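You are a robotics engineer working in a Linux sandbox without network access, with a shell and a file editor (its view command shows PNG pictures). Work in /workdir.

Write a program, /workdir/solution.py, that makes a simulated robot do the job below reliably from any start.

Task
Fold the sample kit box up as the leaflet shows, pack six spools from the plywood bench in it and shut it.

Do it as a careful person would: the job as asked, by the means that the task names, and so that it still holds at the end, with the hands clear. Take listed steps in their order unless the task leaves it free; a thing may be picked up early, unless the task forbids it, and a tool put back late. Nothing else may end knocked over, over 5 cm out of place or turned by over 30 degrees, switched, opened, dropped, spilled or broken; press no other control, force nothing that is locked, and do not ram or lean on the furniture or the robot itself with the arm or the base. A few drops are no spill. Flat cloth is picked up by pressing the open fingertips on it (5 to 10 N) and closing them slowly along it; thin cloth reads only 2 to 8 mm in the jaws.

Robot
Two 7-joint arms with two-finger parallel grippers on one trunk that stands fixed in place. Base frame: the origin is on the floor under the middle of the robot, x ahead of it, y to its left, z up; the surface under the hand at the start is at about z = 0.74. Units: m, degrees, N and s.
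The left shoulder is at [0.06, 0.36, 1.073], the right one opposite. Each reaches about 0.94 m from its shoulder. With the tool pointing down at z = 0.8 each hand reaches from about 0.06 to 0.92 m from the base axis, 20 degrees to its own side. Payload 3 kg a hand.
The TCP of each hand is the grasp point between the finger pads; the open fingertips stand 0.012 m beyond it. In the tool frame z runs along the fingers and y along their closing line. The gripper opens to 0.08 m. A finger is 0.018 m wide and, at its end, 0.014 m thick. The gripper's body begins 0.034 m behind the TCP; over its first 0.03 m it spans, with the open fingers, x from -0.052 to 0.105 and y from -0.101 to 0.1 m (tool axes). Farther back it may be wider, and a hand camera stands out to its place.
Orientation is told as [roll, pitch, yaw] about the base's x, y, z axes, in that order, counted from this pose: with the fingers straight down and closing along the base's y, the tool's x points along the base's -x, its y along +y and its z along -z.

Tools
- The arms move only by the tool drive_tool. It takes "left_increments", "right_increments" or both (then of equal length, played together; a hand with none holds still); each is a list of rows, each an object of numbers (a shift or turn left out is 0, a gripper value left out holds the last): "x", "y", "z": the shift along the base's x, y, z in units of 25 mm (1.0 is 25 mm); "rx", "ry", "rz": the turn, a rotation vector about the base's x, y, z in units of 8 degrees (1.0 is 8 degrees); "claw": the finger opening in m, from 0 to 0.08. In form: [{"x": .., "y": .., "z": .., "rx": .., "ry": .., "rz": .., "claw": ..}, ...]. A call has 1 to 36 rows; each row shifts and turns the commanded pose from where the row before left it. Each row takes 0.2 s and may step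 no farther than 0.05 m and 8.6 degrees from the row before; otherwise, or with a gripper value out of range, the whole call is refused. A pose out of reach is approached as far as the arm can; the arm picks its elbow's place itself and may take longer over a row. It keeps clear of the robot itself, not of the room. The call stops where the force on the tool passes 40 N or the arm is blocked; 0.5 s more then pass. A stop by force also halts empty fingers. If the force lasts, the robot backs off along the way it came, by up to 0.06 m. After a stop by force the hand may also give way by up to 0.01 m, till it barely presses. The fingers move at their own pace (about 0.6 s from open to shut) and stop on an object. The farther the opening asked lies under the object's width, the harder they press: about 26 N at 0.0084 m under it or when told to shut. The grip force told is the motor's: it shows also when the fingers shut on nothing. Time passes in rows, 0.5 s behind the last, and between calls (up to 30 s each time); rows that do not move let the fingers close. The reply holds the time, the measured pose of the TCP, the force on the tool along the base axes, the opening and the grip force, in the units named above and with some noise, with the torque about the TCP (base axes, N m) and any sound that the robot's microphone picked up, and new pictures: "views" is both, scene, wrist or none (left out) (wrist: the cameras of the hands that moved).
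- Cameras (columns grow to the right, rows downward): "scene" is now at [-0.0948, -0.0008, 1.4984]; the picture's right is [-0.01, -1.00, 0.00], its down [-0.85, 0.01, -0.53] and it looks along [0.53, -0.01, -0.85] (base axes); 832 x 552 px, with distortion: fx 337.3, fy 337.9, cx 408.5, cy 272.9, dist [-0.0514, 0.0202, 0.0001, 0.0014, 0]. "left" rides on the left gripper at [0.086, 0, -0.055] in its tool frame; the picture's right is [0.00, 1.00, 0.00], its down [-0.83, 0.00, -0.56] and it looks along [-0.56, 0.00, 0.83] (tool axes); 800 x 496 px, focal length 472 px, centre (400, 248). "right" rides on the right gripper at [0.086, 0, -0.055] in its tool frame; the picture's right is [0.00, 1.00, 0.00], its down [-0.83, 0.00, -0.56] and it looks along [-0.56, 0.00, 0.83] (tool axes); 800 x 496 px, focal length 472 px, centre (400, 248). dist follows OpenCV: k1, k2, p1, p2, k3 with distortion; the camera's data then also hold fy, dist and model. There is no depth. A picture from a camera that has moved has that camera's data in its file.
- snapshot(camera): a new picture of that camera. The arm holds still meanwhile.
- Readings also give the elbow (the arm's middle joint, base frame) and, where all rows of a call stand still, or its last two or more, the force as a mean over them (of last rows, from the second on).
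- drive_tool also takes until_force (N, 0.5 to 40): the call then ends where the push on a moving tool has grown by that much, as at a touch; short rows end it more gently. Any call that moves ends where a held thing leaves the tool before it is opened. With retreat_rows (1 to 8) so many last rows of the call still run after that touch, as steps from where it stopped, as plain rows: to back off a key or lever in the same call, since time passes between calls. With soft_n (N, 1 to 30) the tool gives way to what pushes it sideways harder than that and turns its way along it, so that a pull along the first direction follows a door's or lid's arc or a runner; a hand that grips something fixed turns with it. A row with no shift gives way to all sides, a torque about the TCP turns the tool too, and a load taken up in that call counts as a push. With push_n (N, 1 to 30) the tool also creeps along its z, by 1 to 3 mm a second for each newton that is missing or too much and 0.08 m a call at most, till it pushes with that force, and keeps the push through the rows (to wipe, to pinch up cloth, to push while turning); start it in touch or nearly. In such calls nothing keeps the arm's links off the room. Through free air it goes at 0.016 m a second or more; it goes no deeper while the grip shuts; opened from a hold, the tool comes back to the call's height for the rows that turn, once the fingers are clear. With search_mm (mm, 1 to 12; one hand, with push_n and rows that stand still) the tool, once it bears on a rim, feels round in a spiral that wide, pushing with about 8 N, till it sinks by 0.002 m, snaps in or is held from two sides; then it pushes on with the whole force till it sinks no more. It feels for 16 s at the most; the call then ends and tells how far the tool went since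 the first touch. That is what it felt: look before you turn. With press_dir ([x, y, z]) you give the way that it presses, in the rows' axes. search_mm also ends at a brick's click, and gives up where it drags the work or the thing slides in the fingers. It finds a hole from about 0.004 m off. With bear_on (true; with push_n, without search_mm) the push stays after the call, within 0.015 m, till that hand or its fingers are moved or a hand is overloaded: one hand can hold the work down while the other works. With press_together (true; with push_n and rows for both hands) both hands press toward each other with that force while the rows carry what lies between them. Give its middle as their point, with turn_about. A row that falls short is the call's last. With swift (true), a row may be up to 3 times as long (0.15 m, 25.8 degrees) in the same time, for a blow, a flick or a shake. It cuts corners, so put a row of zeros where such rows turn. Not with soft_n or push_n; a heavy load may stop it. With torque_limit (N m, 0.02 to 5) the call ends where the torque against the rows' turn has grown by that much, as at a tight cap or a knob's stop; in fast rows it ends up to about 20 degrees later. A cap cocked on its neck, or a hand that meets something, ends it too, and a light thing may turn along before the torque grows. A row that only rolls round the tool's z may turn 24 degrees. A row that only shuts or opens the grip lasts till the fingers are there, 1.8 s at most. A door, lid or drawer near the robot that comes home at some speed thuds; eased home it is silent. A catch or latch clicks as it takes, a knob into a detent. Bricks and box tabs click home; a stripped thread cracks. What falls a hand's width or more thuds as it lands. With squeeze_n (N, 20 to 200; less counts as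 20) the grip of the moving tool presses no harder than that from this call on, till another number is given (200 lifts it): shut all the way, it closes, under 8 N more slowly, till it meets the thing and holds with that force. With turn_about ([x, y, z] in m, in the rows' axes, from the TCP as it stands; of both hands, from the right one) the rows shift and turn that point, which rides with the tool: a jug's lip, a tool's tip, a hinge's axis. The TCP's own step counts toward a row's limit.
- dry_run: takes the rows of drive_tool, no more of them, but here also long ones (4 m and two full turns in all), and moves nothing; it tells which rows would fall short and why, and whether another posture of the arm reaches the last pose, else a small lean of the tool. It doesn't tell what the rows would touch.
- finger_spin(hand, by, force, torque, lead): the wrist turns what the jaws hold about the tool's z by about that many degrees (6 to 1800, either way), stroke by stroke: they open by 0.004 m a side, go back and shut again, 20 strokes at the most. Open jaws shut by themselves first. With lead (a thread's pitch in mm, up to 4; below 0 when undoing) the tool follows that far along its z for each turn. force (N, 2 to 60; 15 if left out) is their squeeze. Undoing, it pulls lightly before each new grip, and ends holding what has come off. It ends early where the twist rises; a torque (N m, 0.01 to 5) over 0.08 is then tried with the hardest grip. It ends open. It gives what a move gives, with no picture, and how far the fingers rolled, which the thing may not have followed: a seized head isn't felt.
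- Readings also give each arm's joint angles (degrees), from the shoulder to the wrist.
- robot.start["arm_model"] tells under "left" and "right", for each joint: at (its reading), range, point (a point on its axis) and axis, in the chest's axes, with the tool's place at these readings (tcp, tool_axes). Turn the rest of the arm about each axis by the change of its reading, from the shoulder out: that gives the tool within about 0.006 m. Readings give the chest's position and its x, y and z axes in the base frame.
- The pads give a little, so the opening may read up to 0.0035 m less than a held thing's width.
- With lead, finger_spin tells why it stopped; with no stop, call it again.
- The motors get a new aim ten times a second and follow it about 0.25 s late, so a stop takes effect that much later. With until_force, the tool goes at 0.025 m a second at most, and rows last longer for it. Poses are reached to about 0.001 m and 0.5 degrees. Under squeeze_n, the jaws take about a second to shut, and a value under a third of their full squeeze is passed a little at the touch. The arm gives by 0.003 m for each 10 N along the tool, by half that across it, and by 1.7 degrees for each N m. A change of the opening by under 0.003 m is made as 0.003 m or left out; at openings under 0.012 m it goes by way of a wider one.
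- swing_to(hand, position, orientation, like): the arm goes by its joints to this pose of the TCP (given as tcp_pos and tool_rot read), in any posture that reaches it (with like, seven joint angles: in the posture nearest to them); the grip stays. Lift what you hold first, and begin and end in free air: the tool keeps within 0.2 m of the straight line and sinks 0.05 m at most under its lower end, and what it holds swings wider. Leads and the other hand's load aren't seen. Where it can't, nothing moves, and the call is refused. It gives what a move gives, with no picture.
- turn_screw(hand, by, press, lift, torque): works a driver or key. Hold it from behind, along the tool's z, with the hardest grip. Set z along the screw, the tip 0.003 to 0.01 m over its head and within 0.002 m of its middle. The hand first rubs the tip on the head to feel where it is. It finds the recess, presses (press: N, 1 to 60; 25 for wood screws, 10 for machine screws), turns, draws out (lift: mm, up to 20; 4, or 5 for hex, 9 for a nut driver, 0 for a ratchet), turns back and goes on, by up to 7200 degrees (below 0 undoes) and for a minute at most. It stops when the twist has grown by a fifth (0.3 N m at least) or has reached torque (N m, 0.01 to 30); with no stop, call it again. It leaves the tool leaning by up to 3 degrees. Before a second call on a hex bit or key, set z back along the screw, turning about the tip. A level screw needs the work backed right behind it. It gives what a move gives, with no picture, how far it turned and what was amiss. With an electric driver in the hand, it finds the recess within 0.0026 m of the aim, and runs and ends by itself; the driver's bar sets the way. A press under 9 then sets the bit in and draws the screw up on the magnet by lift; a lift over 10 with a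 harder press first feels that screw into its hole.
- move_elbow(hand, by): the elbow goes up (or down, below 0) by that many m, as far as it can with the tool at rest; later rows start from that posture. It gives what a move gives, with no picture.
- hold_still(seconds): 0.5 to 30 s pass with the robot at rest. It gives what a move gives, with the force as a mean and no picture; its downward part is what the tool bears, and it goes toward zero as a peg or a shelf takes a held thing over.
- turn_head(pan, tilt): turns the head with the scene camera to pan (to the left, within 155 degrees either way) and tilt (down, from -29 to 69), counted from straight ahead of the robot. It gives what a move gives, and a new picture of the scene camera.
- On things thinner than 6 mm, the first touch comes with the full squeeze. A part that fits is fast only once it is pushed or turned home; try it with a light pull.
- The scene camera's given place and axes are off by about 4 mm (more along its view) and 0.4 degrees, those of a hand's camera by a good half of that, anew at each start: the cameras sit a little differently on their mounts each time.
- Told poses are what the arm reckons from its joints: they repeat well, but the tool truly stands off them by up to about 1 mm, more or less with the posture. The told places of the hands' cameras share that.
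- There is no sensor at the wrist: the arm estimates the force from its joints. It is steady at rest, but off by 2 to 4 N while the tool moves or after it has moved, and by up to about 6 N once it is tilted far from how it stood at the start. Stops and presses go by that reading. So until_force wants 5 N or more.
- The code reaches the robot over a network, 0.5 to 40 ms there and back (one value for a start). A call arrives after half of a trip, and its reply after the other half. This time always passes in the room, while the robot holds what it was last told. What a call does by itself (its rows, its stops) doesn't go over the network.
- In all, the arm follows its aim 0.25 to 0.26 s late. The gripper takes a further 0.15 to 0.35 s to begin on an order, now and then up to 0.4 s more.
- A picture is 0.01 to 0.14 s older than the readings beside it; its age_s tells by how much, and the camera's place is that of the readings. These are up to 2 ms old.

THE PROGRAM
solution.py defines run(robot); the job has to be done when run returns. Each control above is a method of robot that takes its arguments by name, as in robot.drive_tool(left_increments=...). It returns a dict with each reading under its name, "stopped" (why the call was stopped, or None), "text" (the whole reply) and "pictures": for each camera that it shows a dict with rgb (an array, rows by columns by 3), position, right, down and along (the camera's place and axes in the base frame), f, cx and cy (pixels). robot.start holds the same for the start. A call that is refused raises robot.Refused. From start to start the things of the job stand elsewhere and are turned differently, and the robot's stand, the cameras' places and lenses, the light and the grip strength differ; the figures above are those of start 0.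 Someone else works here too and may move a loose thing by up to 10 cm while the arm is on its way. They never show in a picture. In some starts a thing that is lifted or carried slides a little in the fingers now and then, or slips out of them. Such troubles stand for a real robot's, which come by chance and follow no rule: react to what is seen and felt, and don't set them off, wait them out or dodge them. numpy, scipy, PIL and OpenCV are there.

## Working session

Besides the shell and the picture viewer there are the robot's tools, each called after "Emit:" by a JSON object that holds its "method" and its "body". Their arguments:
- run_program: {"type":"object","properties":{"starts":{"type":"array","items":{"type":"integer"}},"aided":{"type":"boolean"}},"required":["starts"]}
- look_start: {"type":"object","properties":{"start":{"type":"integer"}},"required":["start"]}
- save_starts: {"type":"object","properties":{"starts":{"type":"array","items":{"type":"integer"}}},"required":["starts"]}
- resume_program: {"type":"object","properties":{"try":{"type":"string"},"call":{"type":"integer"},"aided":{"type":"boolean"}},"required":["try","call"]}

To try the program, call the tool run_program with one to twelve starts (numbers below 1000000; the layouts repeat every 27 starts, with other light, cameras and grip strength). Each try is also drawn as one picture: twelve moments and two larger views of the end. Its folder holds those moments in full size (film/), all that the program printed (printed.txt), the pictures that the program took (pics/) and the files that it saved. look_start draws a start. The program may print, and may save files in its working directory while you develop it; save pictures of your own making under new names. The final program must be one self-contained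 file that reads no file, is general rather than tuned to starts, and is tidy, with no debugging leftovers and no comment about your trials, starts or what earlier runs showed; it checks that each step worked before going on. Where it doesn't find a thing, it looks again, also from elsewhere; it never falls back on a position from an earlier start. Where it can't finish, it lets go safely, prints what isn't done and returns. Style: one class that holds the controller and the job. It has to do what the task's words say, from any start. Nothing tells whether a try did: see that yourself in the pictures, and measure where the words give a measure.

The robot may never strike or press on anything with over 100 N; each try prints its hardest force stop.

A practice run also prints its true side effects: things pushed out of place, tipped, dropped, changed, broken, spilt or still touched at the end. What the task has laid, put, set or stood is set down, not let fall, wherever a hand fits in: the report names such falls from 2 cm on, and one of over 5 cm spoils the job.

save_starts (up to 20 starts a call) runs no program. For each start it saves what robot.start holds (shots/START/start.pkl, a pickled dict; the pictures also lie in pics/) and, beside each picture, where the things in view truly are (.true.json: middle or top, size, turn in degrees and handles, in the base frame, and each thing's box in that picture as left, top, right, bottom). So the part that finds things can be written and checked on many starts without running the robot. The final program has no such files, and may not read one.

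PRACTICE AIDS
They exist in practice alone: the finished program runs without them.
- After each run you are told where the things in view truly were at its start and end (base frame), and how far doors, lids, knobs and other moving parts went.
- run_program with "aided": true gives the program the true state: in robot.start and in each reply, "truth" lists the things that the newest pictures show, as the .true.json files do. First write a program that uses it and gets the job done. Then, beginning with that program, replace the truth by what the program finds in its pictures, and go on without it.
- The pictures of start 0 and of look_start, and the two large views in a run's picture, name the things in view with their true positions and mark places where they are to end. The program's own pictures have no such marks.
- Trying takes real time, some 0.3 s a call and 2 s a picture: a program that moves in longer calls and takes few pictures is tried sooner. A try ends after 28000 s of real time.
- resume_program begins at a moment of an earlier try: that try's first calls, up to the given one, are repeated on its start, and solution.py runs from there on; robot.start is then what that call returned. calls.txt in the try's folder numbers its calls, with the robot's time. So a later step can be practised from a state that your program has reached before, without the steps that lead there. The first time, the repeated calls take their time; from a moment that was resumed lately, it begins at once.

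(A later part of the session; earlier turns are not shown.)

```bash
cd /workdir; cat src/6_end.py src/dev.py e.py build.sh lg.sh ed.py
```

```text
    def shut_lid(self, hand):
        """Pushes the lid over with one finger while the other bends the flap in behind the front."""
        s, holder = SIGN[hand], OTHER[hand]

        def at(rear, claw, pitch):
            u, z = rear - unit(pitch) * claw / 2
            return Pose((u, -s * 20, z), turn(Y, -pitch) @ across(hand, 0), claw)

        def pushing(slope):
            if slope <= 90:
                rear = lid_point(slope, 0, 133, -HALF) - (0, np.interp(slope, (50, 70), (3, 14)))
            else:
                rear = lid_point(90, slope - 90, np.interp(slope, (90, 150), (119, 115)), -HALF)
            return at(rear, 70, np.interp(slope, (120, 157), (0, 4)))

        def tucking(slope, flap, along, u=0, z=0):
            front = (lid_point(90, slope - 90, 133) + along * unit(slope + flap)
                     + HALF * unit(slope + flap - 90))
            below = (lid_point(90, slope - 90, 0, -HALF) - front) @ unit(slope - 90)
            pitch = np.degrees(np.arcsin(below / 48)) + slope - 180
            return at(front + 48 * unit(pitch) + (u, z), 48, pitch)

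        def on_lid(z, claw=80, pitch=0):
            return at(np.array([-17, z]), claw, pitch)

        def backing(u, out=66, z=37):
            return Pose((u, -s * out, z), fork(holder, 62, -12), 0)

        corner = Pose((-76, -s * 86, 54), fork(holder, 58), 0)
        slope = np.clip(self.angle("back wall") + self.angle("lid"), 45, 80)
        start = shifted(pushing(slope), u=25)
        self.go({hand: [Pose((130, s * 110, 265), start.axes, 70), shifted(start, z=90)],
                 holder: [shifted(corner, z=50)]}, step=45)
        self.look_before_touching()
        self.go({hand: [start], holder: [shifted(corner, z=6), shifted(corner, step=2),
                                         shifted(corner, z=-7, step=2)]})
        self.go({hand: [pushing(angle) for angle in (*np.linspace(slope, 90, 7), *range(97, 154, 7),
                                                     157)]}, step=12)
        self.go({holder: [shifted(corner, z=1, step=3), shifted(corner, v=-s * 54, z=21),
                          backing(0, 160, 70), backing(105, 140, 55), backing(105)]})
        self.look({"back wall": 90, "lid": 66})
        self.require(self.angle("lid") > 45, "the lid slipped off the finger")
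        self.go({holder: [backing(87)]}, step=4)
        self.go({hand: [tucking(157, 55, 27)] * 2 + [tucking(157, 65, 27), tucking(157, 75, 27, 1)]},
                step=3)
        self.go({hand: [tucking(157, 85, 26, 2), tucking(158, 95, 25, 3, -1),
                        tucking(159, 108, 24, 4, -2)],
                 holder: [backing(86), backing(85), backing(84)]}, step=3)
        tucked = tucking(168, 105, 19, 4, -2)
        self.go({hand: [tucking(162, 108, 23, 4, -2), tucking(165, 107, 21, 4, -2), tucked]}, step=3)
        self.go({hand: [shifted(tucked, u=-8)], holder: [backing(87)]}, step=3)
        self.go({hand: [on_lid(59, 56, 9), on_lid(56, 64, 6), on_lid(53, 72, 3), on_lid(51)]}, step=5)
        self.go({hand: [on_lid(42)]}, step=3)
        self.wait(8)
        self.go({holder: [backing(102), backing(105, 150, 70)]})
        self.go({hand: [on_lid(60)._replace(step=5), on_lid(110)]})

    # ------------------------------------------------------------ the spools

    def obstacles(self, without):
        """Points on the box and on the spools but one, in the box frame."""
        rim = SPOOL_RADIUS * np.c_[unit(np.arange(0, 360, 12)).T, np.zeros(30)]
        points = [edge_points(self.box, shrink) for shrink in (1, 0.8, 0.6, 0.4, 0.2)]
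        points += [top + rim for top in self.spools if top is not without]
        return self.in_box(np.concatenate(points))

    def ways_to_move(self, top, goal):
        """Hands, and how to hold them to take a spool and to set it down, that leave them room."""
        points, start = self.obstacles(top), self.in_box(top)

        def roomy(spool, headings, lean, claw, enough):
            rooms = {heading: hand_room(Pose(spool - GRIP_DEPTH * Z, pitched(heading, lean), claw),
                                        points) for heading in headings}
            return [heading for heading in rooms
                    if rooms[heading] >= min(enough, max(rooms.values()) - 1)]

        for hand in sorted(HANDS, key=lambda hand: -SIGN[hand] * start[1]):
            easy = -45 * SIGN[hand]
            for lean in (0, 14):
                takes = roomy(start, range(-180, 180, 15), lean, 58, 4)
                puts = roomy(goal, (-135, -45, 45, 135), lean, 49, 0.5)
                for put in sorted(puts, key=lambda heading: abs(heading - easy))[:3]:
                    take = min(takes, key=lambda heading: abs(heading - put) + 0.5 * abs(heading - easy))
                    yield hand, top, goal, take, put, lean

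    def move_spool(self, hand, top, goal, take, put, lean):
        """Takes a spool by its upper flange and sets it down with its top at goal (box frame)."""
        grip = Pose(self.in_box(top) - GRIP_DEPTH * Z, pitched(take, lean), 58)
        s = SIGN[hand]
        aside = Pose(self.in_box(self.parks[OTHER[hand]] - 70 * s * Y - TIP * Z), upright(45 * s))
        self.go({hand: [shifted(grip, z=85)], OTHER[hand]: [aside]}, step=45)
        if self.script is None:
            seen = [place for _, place in spools_in(self.photograph([hand])[0], top, (60, 60), 1)
                    if norm(place - top) < 10]
            self.require(seen, "the spool is not where it was")
            grip = grip._replace(tip=self.in_box(seen[0]) - GRIP_DEPTH * Z)
        self.go({hand: [shifted(grip, z=22)]})
        self.go({hand: [grip]}, step=5, until_force=8)
        self.require(self.here(hand).tip[2] < grip.tip[2] + 3, "a finger met something")
        self.go({hand: [grip._replace(claw=0)]})
        self.require(38 < self.opening(hand) < 47, "the spool is not in the grip")
        self.carrying = True
        way = [shifted(grip, z=54, claw=None)]
        (u, v, height), place = way[0].tip, Pose(goal - GRIP_DEPTH * Z, pitched(put, lean))
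        if abs(goal[1]) < 94:
            if u > -10:
                out = np.sign(v) * max(abs(v), 215)
                way += [Pose((u, out, height), grip.axes), Pose((-23, out, height), grip.axes)]
            way.append(Pose((-23, goal[1], height), place.axes))
        way.append(Pose((*goal[:2], height), place.axes))
        self.go({hand: way}, step=25)
        self.require(self.opening(hand) > 38, "the spool has slipped out of the grip")
        if self.script is None:
            self.photograph([hand])
        landed = self.lower_spool(hand, place)
        if not landed:
            self.go({hand: way[::-1]}, step=25)
            self.lower_spool(hand, grip._replace(claw=None))
        self.carrying = False
        rest = self.here(hand)._replace(claw=49)
        self.go({hand: [shifted(rest, z=0.5)] * 3 + [shifted(rest, z=25, step=10), shifted(rest, z=90)]})
        if landed and abs(goal[1]) < 94:
            self.go({hand: [Pose((-23, goal[1], 125), rest.axes)]})
        self.require(landed, "the spool's place was not free")

    def lower_spool(self, hand, place):
        """Lowers the spool until it bears on something; tells whether that is as low as meant."""
        self.go({hand: [shifted(place, z=-2)]}, step=5, until_force=6)
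        return self.here(hand).tip[2] < place.tip[2] + 11

    def free_edge(self, hand):
        """The u at which the fingers have most room beside this side, and the spools in their way."""
        def in_way(u):
            return [top for top in self.spools
                    if norm(np.maximum(abs(self.in_box(top)[:2] - (u, 158 * SIGN[hand]))
                                       - (11, 21), 0)) < SPOOL_RADIUS + 4]

        return min(((u, in_way(u)) for u in (0, 12, -12, 24, -24, 36, -36)), key=lambda x: len(x[1]))

    def move_aside(self, top):
        """Stands a spool on a free spot of the bench a little farther from the box."""
        u, v, z = self.in_box(top)
        others = [self.in_box(other) for other in self.spools if other is not top]
        spots = [np.array([u + ahead, np.sign(v) * out, z])
                 for out in range(220, 301, 20) for ahead in range(-80, 81, 20)
                 if -60 < (turn(Z, self.box[3]) @ (u + ahead, np.sign(v) * out, 0))[0] < 180]
        self.require(spots, "there is no free spot for a spool")
        goal = max(spots, key=lambda spot: min([75] + [norm(spot - other) for other in others])
                   - 0.1 * norm(spot - (u, v, z)))
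        self.perform(self.move_spool, self.ways_to_move(top, goal))

    def pack_one(self):
        packed = [self.in_box(top) for top in self.spools if self.is_packed(top)]
        loose = [top for top in self.spools if not self.is_packed(top)]
        free = [np.array([u, v, SPOOL_HEIGHT + 2 * HALF]) for u, v in PLACES
                if all(norm(other[:2] - (u, v)) > 30 for other in packed)]
        self.require(loose and free, "no more spools were found")
        top, goal = min(((top, goal) for top in loose for goal in free),
                        key=lambda pair: norm(self.in_box(pair[0]) - pair[1]) - abs(pair[1][1]))
        self.perform(self.move_spool, self.ways_to_move(top, goal))

    # ------------------------------------------------------------ the order of the job

    def see_to(self, name, done, work, hoped, tries=4):
        """Works at a step until the pictures show it done. hoped guesses the angles it leaves."""
        for attempt in range(tries):
            if done():
                return
            try:
                work(attempt)
            except (Stopped, self.robot.Refused) as trouble:
                print(f"{name}: {trouble}")
                self.back_off()
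            self.look_around(hoped)
        if not done():
            raise Failed(name)

    def face_box(self, outward, hoped):
        """Turns both hands' cameras toward the box from the parks, or from beside them."""
        self.go({hand: [Pose(self.in_box(self.parks[hand] + outward * SIGN[hand] * Y - TIP * Z),
                             across(hand, 8), 80)] for hand in HANDS}, step=45)
        self.look(hoped)

    def look_around(self, hoped):
        """Looks at the box and the spools, from other places too if they are not all seen."""
        for outward in (0, 70, -50):
            try:
                self.perform(self.face_box, [(outward, hoped)])
                self.find_spools()
                if len(self.spools) >= 6 or self.angle("lid") > 30:
                    break
            except (Stopped, self.robot.Refused) as trouble:
                print(f"While looking: {trouble}")
        self.set_parks()
        self.park()

    def work_at_side(self, hand, attempt):
        u, in_way = self.free_edge(hand)
        if in_way:
            self.move_aside(in_way[0])
        else:
            self.perform(self.fold_side, [(hand, u, attempt)])

    def steps(self):
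        """The job in the leaflet's order: name, test of the result, work, angles hoped for."""
        def past(angle, *creases):
            return lambda: all(self.angle(crease) >= angle for crease in creases)

        def hands_by_heading():
            return sorted(HANDS, key=lambda hand: SIGN[hand] * self.box[3])

        for hand in HANDS:
            side, ears = f"{hand} side", [f"{hand} back ear", f"{hand} front ear"]
            yield (f"clearing the {side}", lambda: not self.free_edge(hand)[1],
                   lambda n: self.move_aside(self.free_edge(hand)[1][0]), {})
            yield (f"folding the {side}", past(82, side), lambda n: self.work_at_side(hand, n),
                   {side: 87, **dict.fromkeys(ears, -13)})
        for hand in HANDS:
            ears = [f"{hand} back ear", f"{hand} front ear"]
            yield (f"folding the {hand} ears", past(78, *ears),
                   lambda n: self.perform(self.fold_ears, [
                       (hand, [ear.split()[1] for ear in ears if self.angle(ear) < 78], place, lean, n)
                       for place in ("lid", "front") for lean in (0, 10)]), dict.fromkeys(ears, 86))
        yield ("rolling the front in", past(75, *FRONT),
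               lambda n: self.perform(self.roll_front, [
                   (hand, heading, n) for hand in hands_by_heading() for heading in (0, 20, -20)]),
               dict.fromkeys(FRONT, 90))
        lid = {"back wall": 44, "lid": 5}
        yield ("raising the back wall", past(30, "back wall"),
               lambda n: self.perform(self.raise_back, [(hand,) for hand in hands_by_heading()[::-1]]),
               lid)
        wings = {hand: f"{hand} wing" for hand in HANDS}

        def flat_wings():
            return [hand for hand in hands_by_heading() if self.angle(wings[hand]) < 80]

        def wing_step(left_over):
            return ("folding a wing of the lid", lambda: len(flat_wings()) <= left_over,
                    lambda n: self.perform(self.fold_wing, [(hand, n) for hand in flat_wings()]),
                    {**lid, **{wings[hand]: self.angle(wings[hand]) for hand in HANDS}})

        yield wing_step(1)
        yield ("folding the flap", past(48, "flap"),
               lambda n: self.perform(self.fold_flap, [(OTHER[hand], hand) for hand in flat_wings()]),
               {**lid, "flap": 60})
        yield wing_step(0)
        for count in range(1, 7):
            yield (f"packing spool {count}", lambda: sum(map(self.is_packed, self.spools)) >= count,
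                   lambda n: self.pack_one(), lid)
        yield ("shutting the lid",
               lambda: self.angle("back wall") + self.angle("lid") > 174 and self.angle("flap") > 70,
               lambda n: self.perform(self.shut_lid, [(hand,) for hand in hands_by_heading()]),
               {"back wall": 88, "lid": 94, "flap": 85})

    def run(self):
        try:
            self.find_blank()
            self.find_spools()
            for step in self.steps():
                self.see_to(*step)
            print("The box is folded, packed and shut.")
        except (Failed, Stopped, self.robot.Refused) as trouble:
            self.back_off()
            print(f"Not done: {trouble}, and all that follows it.")


def run(robot):
    BoxPacker(robot).run()


# ================================================================ DEV ONLY
import pickle as _pk, os as _os, time as _time
np.set_printoptions(suppress=True, linewidth=220, precision=1)
cv2.setNumThreads(1)
import builtins as _b
_F=None
def print(*a):
    global _F
    if _F is None: _F=open('log.txt','w')
    _b.print(*a,file=_F,flush=True); t=' '.join(map(str,a))
    if not t.startswith((' ','==')) and not t[0].isdigit(): _b.print(t.split('(the readings')[0][:150])
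def _ab(n): return {'lid':'LID','flap':'FLAP','wall top':'TOP','inner wall':'IN','front wall':'FW','back wall':'BW','floor':'hd'}.get(n,''.join(w[0] for w in n.split()))
class _Log:
    def __init__(s, r, n0=0):
        s._r=r; s.start=dict(r.start); s.Refused=r.Refused; s.n=n0; s.job=None; s.truth={}; s.spools=[]; s.t=r.start.get('t',0); s.L=[]
    def __getattr__(s, name):
        def f(**k):
            s.n+=1
            try: d=getattr(s._r,name)(**k)
            except s.Refused as e:
                print('   REFUSED',name,str(e)[:200]); raise
            s.t=d.get('t',s.t); j=s.job
            s.L.append((s.n,name,k,{a:b for a,b in d.items() if a!='pictures'}))
            if name=='snapshot':
                T=d.get('truth') or []
                if isinstance(T,dict): T=T.get('things',[])
                if k['camera']=='scene': s.truth={}; s.spools=[x for x in T if x['name']=='spool']
                s.truth.update({x['name']:x for x in T})
                return d
            out='%3d t%.0f %s'%(s.n,s.t,{'drive_tool':'','hold_still':'wait'}.get(name,name)); old=j.reading; j.reading=d
            for h in HANDS:
                F=j.force(h)
                if h+'_increments' in k or k.get('hand')==h:
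                    p,R=j.measured(h); out+=' %s%s F%s o%.1f'%(h[0].upper(),j.in_box(p+TIP*R[:,2]),np.round(F).astype(int),j.opening(h))
                elif norm(F)>7: out+=' (%s F%s)'%(h[0],np.round(F).astype(int))
            if name=='swing_to': out+=' miss%.0f'%abs(j.joints(k['hand'])-k['like']).max()
            extra=[l for l in d['text'].split('\n') if l and not l.startswith(('t:','left_','right_','chest','head','left joints','right joints','stops so far','stopped in'))]
            j.reading=old
            if name=='swing_to' and not d['stopped'] and abs(np.array(d[k['hand']+'_joint angles'])-k['like']).max()<6 and not extra: return d
            print(out,*extra,'STOP '+str(d['stopped']) if d['stopped'] else '')
            return d
        return f
class Dev(BoxPacker):
    KEEP=('aims','mounts','box','spools','parks','leaflet')
    until=None
    def __init__(s, robot, run=None, call=0, hoped=None):
        r=_Log(robot,call); r.job=s
        if run:
            k=max(k for k in [int(f[6:-4]) for f in _os.listdir('/workdir/runs/'+run) if f.startswith('state_')] if k<=call)
            st=_pk.load(open('/workdir/runs/%s/state_%d.pkl'%(run,k),'rb')); r.start={**st['start'],**r.start}
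        BoxPacker.__init__(s,r); s.resumed=bool(run)
        if run: s.__dict__.update({a:v for a,v in st.items() if a!='start' and (a!='aims' or k==call)})
        s.hoped=hoped
    def save(s):
        _pk.dump({**{k:getattr(s,k) for k in s.KEEP},'start':{k:v for k,v in s.robot.start.items() if k!='pictures'}},open('state_%d.pkl'%s.robot.n,'wb'))
        _pk.dump(s.robot.L,open('log.pkl','wb'))
    def find_blank(s):
        if not s.resumed: BoxPacker.find_blank(s)
        elif s.hoped: s.look_around(s.hoped)
        else: s.views=s.photograph()
    def see_to(s,name,done,*a,**k):
        if not done():
            if s.until and s.until in name: s.save(); raise Failed('dev stop before '+name)
            print('== %s (call %d, t%.0f)'%(name,s.robot.n,s.robot.t)); s.save()
        BoxPacker.see_to(s,name,done,*a,**k)
    def plan(s,paths):
        m,p=BoxPacker.plan(s,paths); s.merits.append(int(m)); return m,p
    def perform(s,step,variants):
        s.merits=[]; real=step
        def logged(*a):
            if s.script is None and (real.__name__!='face_box' or s.merits[0]<12): print('  %s%s merits%s'%(real.__name__,[x if not isinstance(x,np.ndarray) else x.round().tolist() for x in a],s.merits))
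            return real(*a)
        BoxPacker.perform(s,logged,variants)
    def fit_box(s,views,guesses,creases=(),calibrate=False):
        global refine
        keep=refine; got=[]
        def spy(*a): got.append(keep(*a)); return got[-1]
        refine=spy
        try: ok=BoxPacker.fit_box(s,views,guesses,creases,calibrate)
        finally: refine=keep
        n_=len(got); got=[max(got,key=lambda f:(2*f[3]-f[2]).sum())]
        T=s.robot.truth; b=T.get('sample kit box'); e,m=got[0][2:]
        out='  fit@%d %s %d/%d %s'%(s.robot.n,('ok' if ok else 'BAD')+'*'*(n_-1),m.sum(),e.sum(),got[0][0][:4])
        if b: out+=' err%s t%s'%(got[0][0][[0,1,3]]-(b['centre'][0]*1000,b['centre'][1]*1000,b['yaw']+90),b['tilt'])
        for i,n in enumerate(NAMES[1:],1):
            x=T.get('sample kit box '+n.replace('wing','lid wing').replace('flap','lid flap')); v=got[0][0][3+i] if n in creases else s.box[3+i]
            if n in creases or (x and abs(x['now']-v)>4): out+=' %s%s=%.0f(%s)'%('' if n in creases else '!',_ab(n),v,'%.0f'%x['now'] if x else '?')+('[%d/%d]'%(m[i],e[i]) if n in creases else '')
        print(out); return ok
    def find_spools(s):
        BoxPacker.find_spools(s); T=s.robot.spools
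        if T:
            P=np.array([x['centre'][:2] for x in T])*1000; err=[norm(P-x[:2]).min() for x in s.spools]
            if len(s.spools)!=6 or max(err)>3 or any(x['tilt']>3 for x in T): print('  spools %d err%s true %d tilts %s'%(len(s.spools),np.array(err),len(T),[x['tilt'] for x in T]))
        elif len(s.spools)!=6: print('  spools %d'%len(s.spools))
    def run(s):
        try: BoxPacker.run(s)
        finally: s.save(); print('end call %d t%.0f cpu%.0f'%(s.robot.n,s.robot.t,_time.process_time()))
def run(robot):
    Dev(robot).run()
# sh build.sh            -> final solution.py
# sh build.sh dev        -> with the logging wrapper and e.py
cat src/1_geo.py src/2_see.py src/3_arm.py src/4_ctl.py src/5_job.py src/6_end.py > job.py
if [ "$1" = dev ]; then cat job.py src/dev.py e.py > solution.py; else cp job.py solution.py; fi
# sh lg.sh RUN from-pattern lines
f=runs/$1/log.txt; [ -f $f ] || f=runs/$1/printed.txt
sed -e 's/(the readings.*//; s/stopped in //; s/the force on the tool passed its limit//; s/\[ */[/g; s/  */ /g' $f | awk -v p="$2" -v n="${3:-40}" 'index($0,p)&&!on{on=1} on&&n-->0' | cut -c1-${4:-190}
def sub(f,a,b):
    f='src/'+[x for x in __import__('os').listdir('src') if x.startswith(f)][0]
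    s=open(f).read(); assert s.count(a)==1,(f,a,s.count(a)); open(f,'w').write(s.replace(a,b))
def between(f,a,b,new):
    "replace from the start of a up to (not including) b"
    f='src/'+[x for x in __import__('os').listdir('src') if x.startswith(f)][0]
    s=open(f).read(); assert s.count(a)==1,(f,a,s.count(a)); i=s.index(a); k=s.index(b,i+1) if b else len(s); open(f,'w').write(s[:i]+new+s[k:])
```

```bash
cd /workdir; cat src/2_see.py; cat dv.py ov.py mont.py
```

```text
# ---------------------------------------------------------------- pictures

def make_view(name, picture):
    """A picture with its camera's data and the colour measures that the fits use."""
    colours = cv2.GaussianBlur(picture["rgb"].astype(np.float32), (0, 0), 0.8)
    contrast = np.minimum(colours[..., 1], colours[..., 2]) - colours[..., 0]
    return {"name": name, "colours": colours, "contrast": contrast,
            "teal": 2 * contrast / (colours.sum(2) + 20),
            "hidden": np.zeros(contrast.shape, np.float32),
            "told": (1000 * np.array(picture["position"]),
                     np.array([picture[axis] for axis in ("right", "down", "along")])),
            "focal": np.array([picture["f"], picture.get("fy", picture["f"])]),
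            "centre": np.array([picture["cx"], picture["cy"]]),
            "dist": picture.get("dist")}


def mount(view, error):
    """Corrects the camera's told place by its mounting error: a shift and a turn, in its axes."""
    position, axes = view["told"]
    view["position"] = position + error[:3] @ axes
    view["axes"] = turned(error[3:]).T @ axes


def project(view, points):
    """Pixels and depths of points in the base frame."""
    local = (points - view["position"]) @ view["axes"].T
    flat = local[..., :2] / np.maximum(local[..., 2:], 15)
    if view["dist"] is not None:
        k1, k2, p1, p2, k3 = view["dist"]
        x, y = flat[..., 0], flat[..., 1]
        r2 = np.minimum(x * x + y * y, 3)
        gain = 1 + r2 * (k1 + r2 * (k2 + r2 * k3))
        flat = np.stack([x * gain + 2 * p1 * x * y + p2 * (r2 + 2 * x * x),
                         y * gain + 2 * p2 * x * y + p1 * (r2 + 2 * y * y)], -1)
    return flat * view["focal"] + view["centre"], local[..., 2]


def sample(image, pixels, outside=0):
    """Values of an image at a two-dimensional array of pixels."""
    return cv2.remap(image, np.clip(pixels, -9, 9999).astype(np.float32), None, cv2.INTER_LINEAR,
                     borderMode=cv2.BORDER_CONSTANT, borderValue=(outside,) * 3)


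def hide(view, balls, radii):
    """Marks the pixels that these balls, which stand for the robot, may cover."""
    pixels, depths = project(view, balls)
    ranges = norm(balls - view["position"])
    for pixel, depth, distance, radius in zip(pixels, depths, ranges, radii):
        if depth > max(radius, 0.5 * distance):
            size = view["focal"][0] * radius * distance / depth ** 2
            cv2.circle(view["hidden"], tuple(pixel.astype(int).tolist()), int(size) + 2, 1.0, -1)


def overlap(views, state):
    """How well the box's outline in this state covers the teal pixels, in square mm."""
    turns, shifts = panel_frames(state)
    corners = OUTLINES @ turns.transpose(0, 2, 1) + shifts[:, None]
    total = 0.0
    for view in views:
        scale = 2 if view["name"] == "scene" else 4
        if "votes" not in view:
            votes = np.clip(8 * (view["teal"] - 0.15), -1, 1) * (1 - view["hidden"])
            view["votes"] = votes[::scale, ::scale] * (0.4 if view["name"] == "scene" else 1)
            view["area"] = (scale * max(norm(view["position"] - state[:3]), 250)
                            / view["focal"][0]) ** 2
        pixels, depths = project(view, corners)
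        mask = np.zeros(view["votes"].shape, np.uint8)
        for polygon in pixels[depths.max(1) > 15]:
            cv2.fillConvexPoly(mask, (polygon * 16 / scale).astype(np.int32), 1, shift=4)
        total += view["area"] * cv2.mean(view["votes"], mask)[0] * cv2.countNonZero(mask)
    return total


def search(views, state, creases):
    """Coarse fit of the box's place and of the named creases; gives the score and the state."""
    best = overlap(views, state)

    def improve(slot, values):
        nonlocal best, state
        before = best
        for value in values:
            trial = state.copy()
            trial[slot] = value
            score = overlap(views, trial)
            if score > best + 30:
                best, state = score, trial
        return best > before

    for step in (24, 12, 6, 3):
        for name in creases:
            angle = state[SLOT[name]]
            improve(SLOT[name], range(-20 * ("ear" in name), 101, 10) if step > 6
                    else (angle - step, angle + step))
        while any([improve(slot, (state[slot] - size, state[slot] + size))
                   for slot, size in ((0, step), (1, step), (3, step / 3))]):
            pass
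    return best, state


def meets_teal(origin, rays, turns, shifts):
    """Whether each ray first meets a printed face of the box, not a cut edge or nothing."""
    normals = PLANES[..., :3] @ turns.transpose(0, 2, 1)
    room = PLANES[..., 3] + np.einsum("nkj,nj->nk", normals, shifts - origin)
    slopes = (normals @ rays.T + 1e-9).astype(np.float32)
    ranges = room[..., None].astype(np.float32) / slopes
    entries = np.where(slopes < 0, ranges, -np.inf)
    entry = entries.max(1)
    entry[(entry < 0) | (entry > np.where(slopes > 0, ranges, np.inf).min(1))] = np.inf
    panel, ray = entry.argmin(0), np.arange(len(rays))
    return np.isfinite(entry[panel, ray]) & PRINTED[panel, entries[panel, :, ray].argmax(1)]


def teal_borders(view, state):
    """The edge points at which teal ends in this view, with the way out of the teal in pixels."""
    turns, shifts = panel_frames(state)
    points = edge_points(state)
    pixels, depths = project(view, points)
    chosen = np.flatnonzero((depths > 40) & (sample(view["hidden"], pixels[None], 1)[0] == 0))
    ways = np.einsum("nij,nj->ni", turns[EDGE_PANELS[chosen]], EDGE_WAYS[chosen])
    along = project(view, points[chosen] + ways)[0] - pixels[chosen]
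    normals = along[:, ::-1] * (1, -1) / (norm(along)[:, None] + 1e-9)
    rays = (points[chosen] - view["position"]) / depths[chosen, None]
    for offset in (0.15, 2.0):
        if not len(chosen):
            break
        aside = offset * (normals / view["focal"]) @ view["axes"][:2]
        inner, outer = meets_teal(view["position"], np.r_[rays - aside, rays + aside],
                                  turns, shifts).reshape(2, -1)
        keep = inner != outer if offset < 1 else inner & ~outer
        normals = np.where(inner[:, None], normals, -normals)
        chosen, normals, rays = chosen[keep], normals[keep], rays[keep]
    return chosen, normals


def border_errors(view, state, reach):
    """How far the picture's teal borders lie from the model's, looking up to reach mm away.

    Gives the errors in mm (nan where none is found), their derivatives by the state and by the
    camera's mounting error, and each point's panel and pixel size.
    """
    chosen, normals = teal_borders(view, state)
    if not len(chosen):
        return None
    points, panels = edge_points(state)[chosen], EDGE_PANELS[chosen]
    pixels, depths = project(view, points)
    size = depths / view["focal"][0]
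    limit = np.clip(reach / size, 2, 40)
    steps = np.arange(-int(limit.max()) - 3, int(limit.max()) + 4)
    lines = pixels[:, None] + normals[:, None] * steps[:, None]
    contrast, teal = sample(view["contrast"], lines), sample(view["teal"], lines)
    fall = contrast[:, :-2] - contrast[:, 2:]
    before, peak, after = fall[:, :-2], fall[:, 1:-1], fall[:, 2:]
    found = ((peak > before) & (peak >= after) & (peak > 8) & (teal[:, :-4] > 0.15)
             & (teal[:, 4:] < 0.1) & (sample(view["hidden"], lines, 1)[:, 4:] == 0))
    offsets = steps[2:-2] + 0.5 * (after - before) / np.maximum(2 * peak - before - after, 1e-6)
    offsets = np.where(found & (abs(offsets) < limit[:, None]), offsets, np.inf)
    errors = offsets[np.arange(len(points)), abs(offsets).argmin(1)] * size

    slope = np.stack([((project(view, points + 0.1 * axis)[0] - pixels) * normals).sum(1)
                      for axis in np.eye(3)], 1) * 10 * size[:, None]
    turns, shifts = panel_frames(state)
    axes = np.einsum("nij,nj->ni", turns, AXES)
    hinges = np.einsum("nij,nj->ni", turns, HINGES) + shifts
    swept = np.cross(points, slope) @ axes.T - slope @ np.cross(axes, hinges).T
    by_state = np.c_[slope, np.radians(swept) * CARRIED_BY[panels]]
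    by_mount = -np.c_[slope @ view["axes"].T,
                      np.radians(np.cross(points - view["position"], slope)) @ view["axes"].T]
    return np.where(np.isfinite(errors), errors, np.nan), by_state, by_mount, panels, size


def refine(views, state, spread, mounts, mount_spread):
    """Fits the box's state and the cameras' mounting errors to the teal borders.

    The spreads tell how far each value may be off. Gives the state, the mounting errors and,
    for each panel, how many of its border points the pictures should show and how many they do.
    """
    cameras = list(mounts)
    prior = np.r_[state, np.ravel([mounts[name] for name in cameras])]
    stiffness = np.r_[spread, np.ravel([mount_spread[name] for name in cameras])] ** -2.0
    values, n = prior.copy(), len(state)
    for reach in (12, 9, 6, 4, 2.5, 2.5):
        normal, pull = np.diag(stiffness), stiffness * (prior - values)
        expected, matched = np.zeros((2, len(NAMES)))
        for view in views:
            own = n + 6 * cameras.index(view["name"]) + np.arange(6)
            mount(view, values[own])
            borders = border_errors(view, values[:n], reach)
            if borders is None:
                continue
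            errors, by_state, by_mount, panels, size = borders
            found = ~np.isnan(errors)
            errors = np.nan_to_num(errors)
            noise = np.hypot(0.4, 0.4 * size)
            weights = found / (3 * noise) ** 2 / (1 + (errors / np.maximum(reach / 4, noise)) ** 2)
            slopes = np.zeros((len(errors), len(values)))
            slopes[:, :n], slopes[:, own] = by_state, by_mount
            normal += slopes.T @ (slopes * weights[:, None])
            pull += slopes.T @ (weights * errors)
            expected += np.bincount(panels, minlength=len(NAMES))
            matched += np.bincount(panels, found & (abs(errors) < 1 + size), len(NAMES))
        values += np.linalg.solve(normal, pull)
    return values[:n], dict(zip(cameras, values[n:].reshape(-1, 6))), expected, matched


def spools_in(view, centre, half_size, grain):
    """Scores and places of upright spools whose tops lie level with centre, the best first.

    The picture is laid out flat at that height; a spool shows as a round rim about a dark hole.
    """
    xs, ys = (np.arange(-half, half + grain, grain) for half in half_size)
    grid = centre + np.stack([*np.meshgrid(xs, ys, indexing="ij"),
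                              np.zeros((len(xs), len(ys)))], -1)
    pixels, depths = project(view, grid)
    seen = (sample(view["hidden"], pixels, 1) == 0) & (depths > 30)
    shades = np.log(sample(view["colours"], pixels) + 15)
    shades = cv2.GaussianBlur(shades, (0, 0), 0.6)
    dx, dy = np.gradient(shades, axis=(0, 1))
    blur = np.maximum(grain, depths / view["focal"][0])
    strength = (dx * dx + dy * dy).sum(2) + (0.07 * grain / blur) ** 2
    strength[cv2.erode(np.uint8(seen), np.ones((5, 5))) == 0] = np.inf
    even, odd = (dx * dx - dy * dy).sum(2) / strength, (2 * dx * dy).sum(2) / strength

    offsets = grain * np.arange(-int(26 / grain), int(26 / grain) + 1)
    radius, bearing = np.hypot(offsets[:, None], offsets), np.arctan2(offsets, offsets[:, None])

    def mean(image, weights, pattern=1):
        return cv2.filter2D(image.astype(np.float32), -1, weights * pattern / weights.sum())

    def roundness(size):
        ring = np.exp(-0.5 * ((radius - size) / max(0.6, 0.5 * grain)) ** 2)
        return mean(even, ring, np.cos(2 * bearing)) + mean(odd, ring, np.sin(2 * bearing))

    shade = shades.mean(2)
    dark = mean(shade, abs(radius - 8) < 2) - mean(shade, radius < 3)
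    score = np.minimum(roundness(SPOOL_RADIUS), 2 * dark) + 0.3 * roundness(4.3)
    score[~seen] = 0
    found = []
    while score.max() > 0.55:
        i = np.unravel_index(score.argmax(), score.shape)
        found.append((float(score[i]), grid[i]))
        score[norm(grid - grid[i]) < 41] = 0
    return found


"helpers: views of a dev run at a call number, with the robot masked as the program does"
import sys,json,pickle,glob,os,re
from job import *
from PIL import Image
np.set_printoptions(suppress=True,linewidth=220,precision=1)
def ab(n): return {'lid':'LID','flap':'FLAP','wall top':'TOP','inner wall':'IN','front wall':'FW','back wall':'BW','floor':'hd'}.get(n,''.join(w[0] for w in n.split()))
class Replay:
    class Refused(Exception): pass
    def __init__(s,run):
        s.run=run; s.L=pickle.load(open('runs/%s/log.pkl'%run,'rb')); s.by={x[0]:x for x in s.L}
        s.states={int(re.findall(r'state_(\d+)',f)[0]):f for f in glob.glob('runs/%s/state_*.pkl'%run)}
        s.start=pickle.load(open(s.states[min(s.states)],'rb'))['start']
        pics=sorted((f[:-4] for f in os.listdir('runs/%s/pics'%run) if f.endswith('png') and not f.startswith('000')),key=lambda f:int(f.split('_')[0]))
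        snaps=[x[0] for x in s.L if x[1]=='snapshot']; s.pic=dict(zip(snaps,pics[-len(snaps):]))
    def snapshot(s,camera):
        n=next(k for k in s.todo if s.by[k][2]['camera']==camera); f='runs/%s/pics/%s'%(s.run,s.pic[n]); assert camera in f
        d=json.load(open(f+'.json')); d['rgb']=np.array(Image.open(f+'.png').convert('RGB')); return {'pictures':{camera:d}}
    def job(s,call,state=None):
        "job as it stood at the group of snapshots that ends at call"
        j=BoxPacker(s); k=state or max(k for k in s.states if k<=max(call-1,min(s.states))); st=pickle.load(open(s.states[k],'rb')); j.__dict__.update({a:b for a,b in st.items() if a!='start'})
        s.todo=[]; n=call
        while n in s.by and s.by[n][1]=='snapshot': s.todo.append(n); n-=1
        j.reading=s.by[n][3] if n in s.by else s.start
        s.truth={}
        for k in s.todo:
            T=s.by[k][3].get('truth') or []; s.truth.update({x['name']:x for x in T})
        return j
    def cams(s): return [s.by[k][2]['camera'] for k in s.todo[::-1]]
def draw(v,state,crop=None,k=1,hidden=True):
    im=np.clip(v['colours'],0,255).astype(np.uint8).copy()
    if hidden: im[v['hidden']>0]=im[v['hidden']>0]//2+np.array([60,0,0],np.uint8)
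    im=cv2.resize(im,None,fx=k,fy=k,interpolation=cv2.INTER_CUBIC)
    if state is not None:
        ch,_=teal_borders(v,state); P=project(v,edge_points(state)[ch])[0]
        for p in P: cv2.circle(im,tuple(((p+0.5)*k-0.5).round().astype(int).tolist()),1,(255,255,0),-1)
    if crop: im=im[crop[1]*k:crop[3]*k,crop[0]*k:crop[2]*k]
    return im
def show(ims,W=1400):
    H=max(i.shape[0] for i in ims); im=np.concatenate([np.pad(i,((0,H-i.shape[0]),(0,4),(0,0))) for i in ims],1)
    if im.shape[1]>W: im=cv2.resize(im,None,fx=W/im.shape[1],fy=W/im.shape[1],interpolation=cv2.INTER_AREA)
    Image.fromarray(im).save('tmp/a.png')
"python3 ov.py RUN PIC x y heading u0 u1 v0 v1 z [scale] -> ortho view in box frame (u up, v left)"
import sys,json
from job import *
from PIL import Image
def load(run,pic):
    d=json.load(open('runs/%s/pics/%s.json'%(run,pic))); d['rgb']=np.array(Image.open('runs/%s/pics/%s.png'%(run,pic)).convert('RGB')); return d
if __name__=='__main__':
    run,pic=sys.argv[1:3]; x,y,hd,u0,u1,v0,v1,z=map(float,sys.argv[3:11]); k=float(sys.argv[11]) if len(sys.argv)>11 else 6
    d=load(run,pic); v=make_view(pic[4:],d); mount(v,np.zeros(6))
    us=np.arange(u1,u0,-1/k); vs=np.arange(v1,v0,-1/k); G=np.stack([*np.meshgrid(us,vs,indexing='ij'),np.full((len(us),len(vs)),z)],-1)@turn(Z,hd).T+(x,y,740)
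    im=sample(d['rgb'],project(v,G)[0])
    for u in np.arange(np.ceil(u0/5)*5,u1,5): r=int((u1-u)*k); cv2.line(im,(0,r),(12,r),(255,255,0)); cv2.putText(im,'%d'%u,(14,r+4),0,0.35,(255,255,0))
    Image.fromarray(im).save('tmp/a.png')
import sys,cv2,glob,numpy as np
# mont.py RUN CAM first last cols [width]
run,cam=sys.argv[1:3]; a,b,n=map(int,sys.argv[3:6]); W=int(sys.argv[6]) if len(sys.argv)>6 else 500
F=sorted(glob.glob('runs/%s/pics/*_%s.png'%(run,cam))); F=F[a:b if b else None]
I=[]
for f in F:
    im=cv2.imread(f)
    if len(sys.argv)>7: x0,y0,x1,y1=map(int,sys.argv[7].split(',')); im=im[y0:y1,x0:x1]
    im=cv2.resize(im,(W,W*im.shape[0]//im.shape[1]),interpolation=cv2.INTER_AREA if W<im.shape[1] else cv2.INTER_CUBIC); cv2.putText(im,f.split('/')[-1][:-4],(3,14),0,0.5,(0,255,255)); I.append(im)
I+=[I[0]*0]*(-len(I)%n)
cv2.imwrite('tmp/a.png',np.vstack([np.hstack(I[i:i+n]) for i in range(0,len(I),n)]))
```

```bash
cd /workdir; sh lg.sh 045_start0 "== rolling" 50 230; echo; cat runs/027_start0/printed.txt | cut -c1-250 | tail -40; echo; cat runs/028_start0/printed.txt | cut -c1-250 | head -30
```

```text
== rolling the front in (call 161, t282)
 roll_front['right', 0, 0] merits[17]
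165 t292 L[51. 8.2 67.1] F[0 2 2] o30.1 R[-182.1 -50.4 79.6] F[-1 0 -1] o0.0 
 fit@168 ok 228/268 [398.6 -26.4 739.5 5.7] err[-0.4 0.6 -0.3] t0
169 t296 L[51.7 7.8 8. ] F[1 2 4] o30.1 R[-180.9 -50.8 1. ] F[-1 0 0] o0.0 STOP row 17 (right hand): at 40 N 
170 t300 L[51.7 7.6 7.5] F[-3 9 32] o30.1 R[-181. -50.6 0.8] F[-3 -3 10] o0.0 
171 t301 (l F[-3 9 32]) R[-181.1 -50.2 1.1] F[-1 -2 4] o0.0 
172 t302 (l F[-2 8 32]) R[-178.3 -49.3 0.9] F[-6 -1 4] o0.0 
173 t303 (l F[-2 8 32]) R[-177.9 -49.2 0.9] F[-9 -1 5] o0.0 
174 t309 (l F[0 6 31]) R[-122.9 -48.7 81.9] F[-4 0 3] o0.0 
175 t312 (l F[0 5 30]) R[-179.9 -49.6 20.8] F[0 1 0] o0.0 
 fit@178 ok*** 187/238 [399.3 -24.8 739.5 5.9] err[-0.7 0.2 -0.1] t0 FW=24(22)[20/21]
179 t319 (l F[1 5 30]) R[-61.8 -48.7 48.3] F[-4 1 4] o39.7 
180 t321 (l F[1 4 30]) R[-55.7 -48.9 42.3] F[-2 -1 6] o39.7 
181 t324 (l F[1 4 30]) R[-61.7 -49.2 11.6] F[1 -1 2] o27.8 
182 t325 (l F[2 4 30]) R[-63.8 -49.2 11.8] F[-12 -2 4] o14.1 
183 t327 (l F[2 4 30]) R[-66.4 -49.4 12. ] F[3 0 11] o9.0 
184 t332 (l F[0 5 34]) R[-68.1 -49.6 67. ] F[0 -1 -1] o24.0 
185 t336 (l F[2 4 32]) R[-62.1 -44.2 48.1] F[0 2 37] o0.0 
186 t337 (l F[1 5 33]) R[-62.9 -44.3 89.2] F[-1 0 -2] o0.0 
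187 t339 L[50.9 3.5 87.9] F[1 2 2] o30.1 
188 t341 L[89.5 238.5 237.5] F[1 1 2] o30.1 R[44.1 -255.4 237.8] F[0 1 -1] o0.0 
192 t347 L[96.3 239.7 237.8] F[1 2 0] o80.0 R[44.1 -257.8 238.1] F[-1 0 -1] o80.0 
 fit@195 ok** 1277/1354 [399.8 -25.4 739.5 6.2] err[-0.2 -0.4 0.2] t0 FW=53(?)[71/89] TOP=39(?)[115/116] IN=66(?)[132/141]
196 t348 L[96.3 238.3 237.8] F[1 1 1] o80.0 R[42.6 -255.9 238.4] F[-1 0 -1] o80.0 
197 t350 L[96.4 239.3 237.8] F[1 1 1] o80.0 R[42.8 -254.6 238.1] F[-2 -1 -1] o80.0 
 roll_front['right', 0, 1] merits[17]
201 t356 L[50. 8.3 66.6] F[1 2 2] o29.8 R[-72.2 -49.9 94.7] F[-1 -2 2] o80.0 
 fit@204 ok 455/507 [399.9 -24.8 739.5 6. ] err[-0.1 0.2 0. ] t0 !TOP=39(46) !IN=66(61)
205 t360 L[50.2 7.8 7.6] F[-5 10 31] o29.8 R[-72.9 -49.9 25.8] F[-1 0 1] o80.0 
206 t366 (l F[-2 6 29]) R[-53.7 -49.7 36.5] F[-2 -1 0] o42.2 
207 t368 (l F[-2 5 29]) R[-62.9 -50. 12.2] F[1 -1 1] o28.2 
208 t370 (l F[1 5 28]) R[-65.2 -50.1 12. ] F[-10 0 4] o9.0 
209 t372 (l F[0 4 28]) R[-65.9 -49.8 12.2] F[10 1 8] o9.0 
210 t377 (l F[0 6 28]) R[-68.2 -50.3 68.6] F[1 0 0] o24.3 
211 t381 (l F[1 3 27]) R[-62.5 -44.6 48. ] F[4 3 35] o0.0 
212 t382 (l F[0 4 28]) R[-62.9 -45.3 89.8] F[0 0 0] o0.0 
213 t383 L[50.9 6.9 90.7] F[2 3 1] o29.8 
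214 t385 L[89.8 241.1 238.7] F[1 2 2] o29.8 R[43.4 -255.3 237.7] F[-2 1 0] o0.0 
218 t391 L[95.9 240.5 237.5] F[0 2 0] o80.0 R[43.1 -256.3 237.8] F[-1 0 -2] o80.0 
 fit@221 ok** 1287/1382 [400.5 -23.1 739.5 6.3] err[-0.5 -0.1 0.3] t0 FW=53(?)[71/86] TOP=37(?)[115/118] IN=70(?)[136/147]
222 t392 L[95.8 236.7 237.4] F[1 2 1] o80.0 R[41. -257. 237.9] F[-1 0 -2] o80.0 
223 t393 L[96.3 238.7 237.7] F[1 1 2] o80.0 R[41.3 -254.4 237.7] F[0 -1 -1] o80.0 
 roll_front['right', 0, 2] merits[17]
227 t400 L[49.8 7.2 66.7] F[1 2 2] o29.4 R[-71.8 -50.1 94.8] F[-1 0 0] o80.0 
 fit@230 ok 450/512 [400.8 -22.3 739.5 6.2] err[-0.2 0.7 0.2] t0 !TOP=37(45) !IN=70(64)
231 t404 L[50.2 7.7 7.6] F[-6 10 32] o29.4 R[-72.3 -49.9 24.9] F[0 -1 0] o80.0 
232 t410 (l F[-1 5 29]) R[-53.4 -49.7 36.4] F[-1 0 1] o41.9 
233 t412 (l F[-1 5 29]) R[-62.5 -49.7 12.3] F[1 -2 2] o27.8 
234 t414 (l F[2 4 28]) R[-64.5 -49.7 11.2] F[-10 -2 1] o9.0 

t190.9 l tip[50.4  5.1  7.3] F[-2.9  5.5 33.3] o30.1 39 cam/l7
t192.3 r tip[-61.8 -49.2  12.5] F[2.2 1.9 1.8] o28.2 40 cam/l7
    BOX [0.402, -0.024, 0.741] -85.0 t0, FW=89.3, IN=57.0, TOP=97.5, lbe=84.3, ls=90.8, rbe=85.4, rfe=89.5, rs=90.2
t193.6 r tip[-62.4 -50.   11.9] F[-5.3 -1.1  2.4] o19.8 42 cam/l7
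    BOX [0.402, -0.024, 0.741] -85.0 t0, FW=90.3, TOP=82.3, lbe=84.3, ls=90.8, rbe=85.4, rfe=89.8, rs=90.1
t195.6 r tip[-68.1 -50.1  11.8] F[ 0.9 -0.4 10.3] o9.0 45 cam/l7
    BOX [0.402, -0.024, 0.741] -85.0 t0, FW=89.9, TOP=71.6, lbe=84.3, ls=90.8, rbe=85.4, rfe=89.6, rs=89.3
t197.3 r tip[-68.1 -50.   11.8] F[9.1 2.7 9. ] o9.0 45 cam/l7
    BOX [0.402, -0.024, 0.741] -85.0 t0, FW=89.9, TOP=71.8, lbe=84.3, ls=90.8, rbe=85.4, rfe=89.6, rs=89.3
t198.8 r tip[-68.6 -49.9   8.3] F[ 0.2  0.7 -0.3] o24.0 45 cam/l7
t199.7 r tip[-68.8 -49.8  68.3] F[-1.2  1.1 -2. ] o24.0 54 l7/hand
    BOX [0.402, -0.024, 0.741] -85.0 t0, FW=89.5, IN=101.6, TOP=77.3, lbe=84.4, ls=90.8, rbe=85.4, rfe=89.6, rs=89.3
t201.1 l tip[50.9  5.  68.5] F[1.  2.4 1.5] o30.4 44 cam/l7
t202.6 r tip[ -60.7 -150.6  148.8] F[-0.8  0.2 -1.4] o0.0 115 l7/hand
    BOX [0.402, -0.024, 0.742] -85.0 t0, FW=89.5, IN=101.3, TOP=77.5, lbe=84.3, ls=90.7, rbe=85.4, rs=89.3

t204.7 l tip[  0.1 150.3 129.8] F[1.5 0.7 1. ] o30.4 168 hand/l7
   like [-64.  20.  94. 153. -38.  34.  68.] got [-64.5, 19.6, 93.8, 153.6, -37.1, 33.4, 66.8]
t206.4 r tip[-63.3 -44.7  51.8] F[-1.6  1.1  0.2] o0.0 59 hand/l7
    BOX [0.402, -0.024, 0.742] -85.0 t0, FW=89.5, IN=101.3, TOP=77.5, lbe=84.3, ls=90.7, rbe=85.4, rfe=89.5, rs=89.3
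t207.5 r tip[-63.6 -44.7  47.2] F[-1.1 -0.6  1.8] o0.0 heard: click, click 59 hand/l7
    BOX [0.402, -0.024, 0.741] -85.0 t0, FW=89.4, IN=98.3, TOP=80.6, lbe=84.3, ls=90.7, rbe=85.4, rfe=89.5, rs=89.3
t208.5 r tip[-63.1 -44.6  46.8] F[-2.1 -1.9  8.4] o0.0 58 hand/l7
    BOX [0.402, -0.024, 0.741] -85.0 t0, FW=90.1, IN=98.3, TOP=80.6, lbe=84.3, ls=90.7, rbe=85.4, rfe=89.6, rs=89.3
t209.4 r tip[-62.6 -44.6  46.1] F[-2.  -3.5 16.8] o0.0 58 hand/l7
    BOX [0.402, -0.024, 0.741] -85.0 t0, FW=90.6, IN=92.3, TOP=86.7, lbe=84.3, ls=90.7, rbe=85.4, rfe=90.0, rs=89.3
t210.3 r tip[-62.4 -44.6  45.6] F[-3.5 -5.3 24. ] o0.0 58 hand/l7
    BOX [0.402, -0.023, 0.741] -85.0 t0, FW=90.6, IN=88.3, TOP=90.8, lbe=84.3, ls=90.7, rbe=85.4, rfe=90.1, rs=89.3
t211.4 r tip[-61.3 -44.5 100.4] F[-1.2 -0.1 -1.3] o0.0 59 hand/l7
    BOX [0.402, -0.024, 0.741] -85.0 t0, FW=89.3, IN=88.3, TOP=90.7, lbe=84.3, ls=90.7, rbe=85.4, rfe=89.5, rs=89.3
t215.4 r tip[ 149.6 -159.6  120.4] F[-1.7  0.2 -0.7] o0.0 188 hand/plate
   like [-30.  26.  50. 128. -33.  39.  38.] got [-31.1, 27.0, 51.0, 127.6, -33.6, 39.7, 38.7]
t219.5 l tip[-18.   20.    3.8] F[-1.5  8.  26.4] o50.2 r tip[ 205.2 -106.9    2.9] F[-1.4  0.1  2.6] o0.0 95 l7/plate
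t221.4 r tip[ 204.7 -143.     1.9] F[-0.7  1.6 -0.3] o0.0 119 l7/plate
t222.5 r tip[ 204.6 -137.2    1.2] F[-1.3  0.9 -1.2] o0.0 114 l7/plate
t223.2 r tip[ 205.5 -136.5    1.5] F[ 1.1 -2.  -0.9] o0.0 114 l7/plate
t223.9 r tip[ 205.6 -136.3    1.5] F[-2.4 -4.4  1.7] o0.0 113 l7/plate
t224.7 r tip[ 205.6 -136.3    1.5] F[-0.4 -6.2  1.5] o0.0 114 l7/plate
edge 122.30000000000001 -0.30000000000000027
t226.7 r tip[ 203.4 -133.1   23.8] F[-0.2  0.  -1.3] o0.0 110 l7/plate
    BOX [0.402, -0.024, 0.741] -85.0 t0, FLAP=-0.9, FW=89.3, TOP=90.7, lbe=84.3, ls=90.7, rbe=85.4
t228.7 r tip[ 164.1 -129.9   91. ] F[ 1.1  0.4 -0.2] o0.0 141 l7/plate
    BOX [0.402, -0.024, 0.741] -85.0 t0, FW=89.3, TOP=90.7, lbe=84.3, ls=90.7, rbe=85.4
t231.3 r tip[  57.3 -130.2  126.2] F[ 0.3 -0.1 -0.3] o0.0 87 l7/hand
    BOX [0.402, -0.024, 0.741] -85.0 t0, FW=89.3, TOP=90.7, lbe=84.3, ls=90.7, rbe=85.4, rs=89.3
t236.9 r tip[ 146.2 -153.6  104.8] F[-0.1  0.5 -0.1] o0.0 161 l7/hand
```

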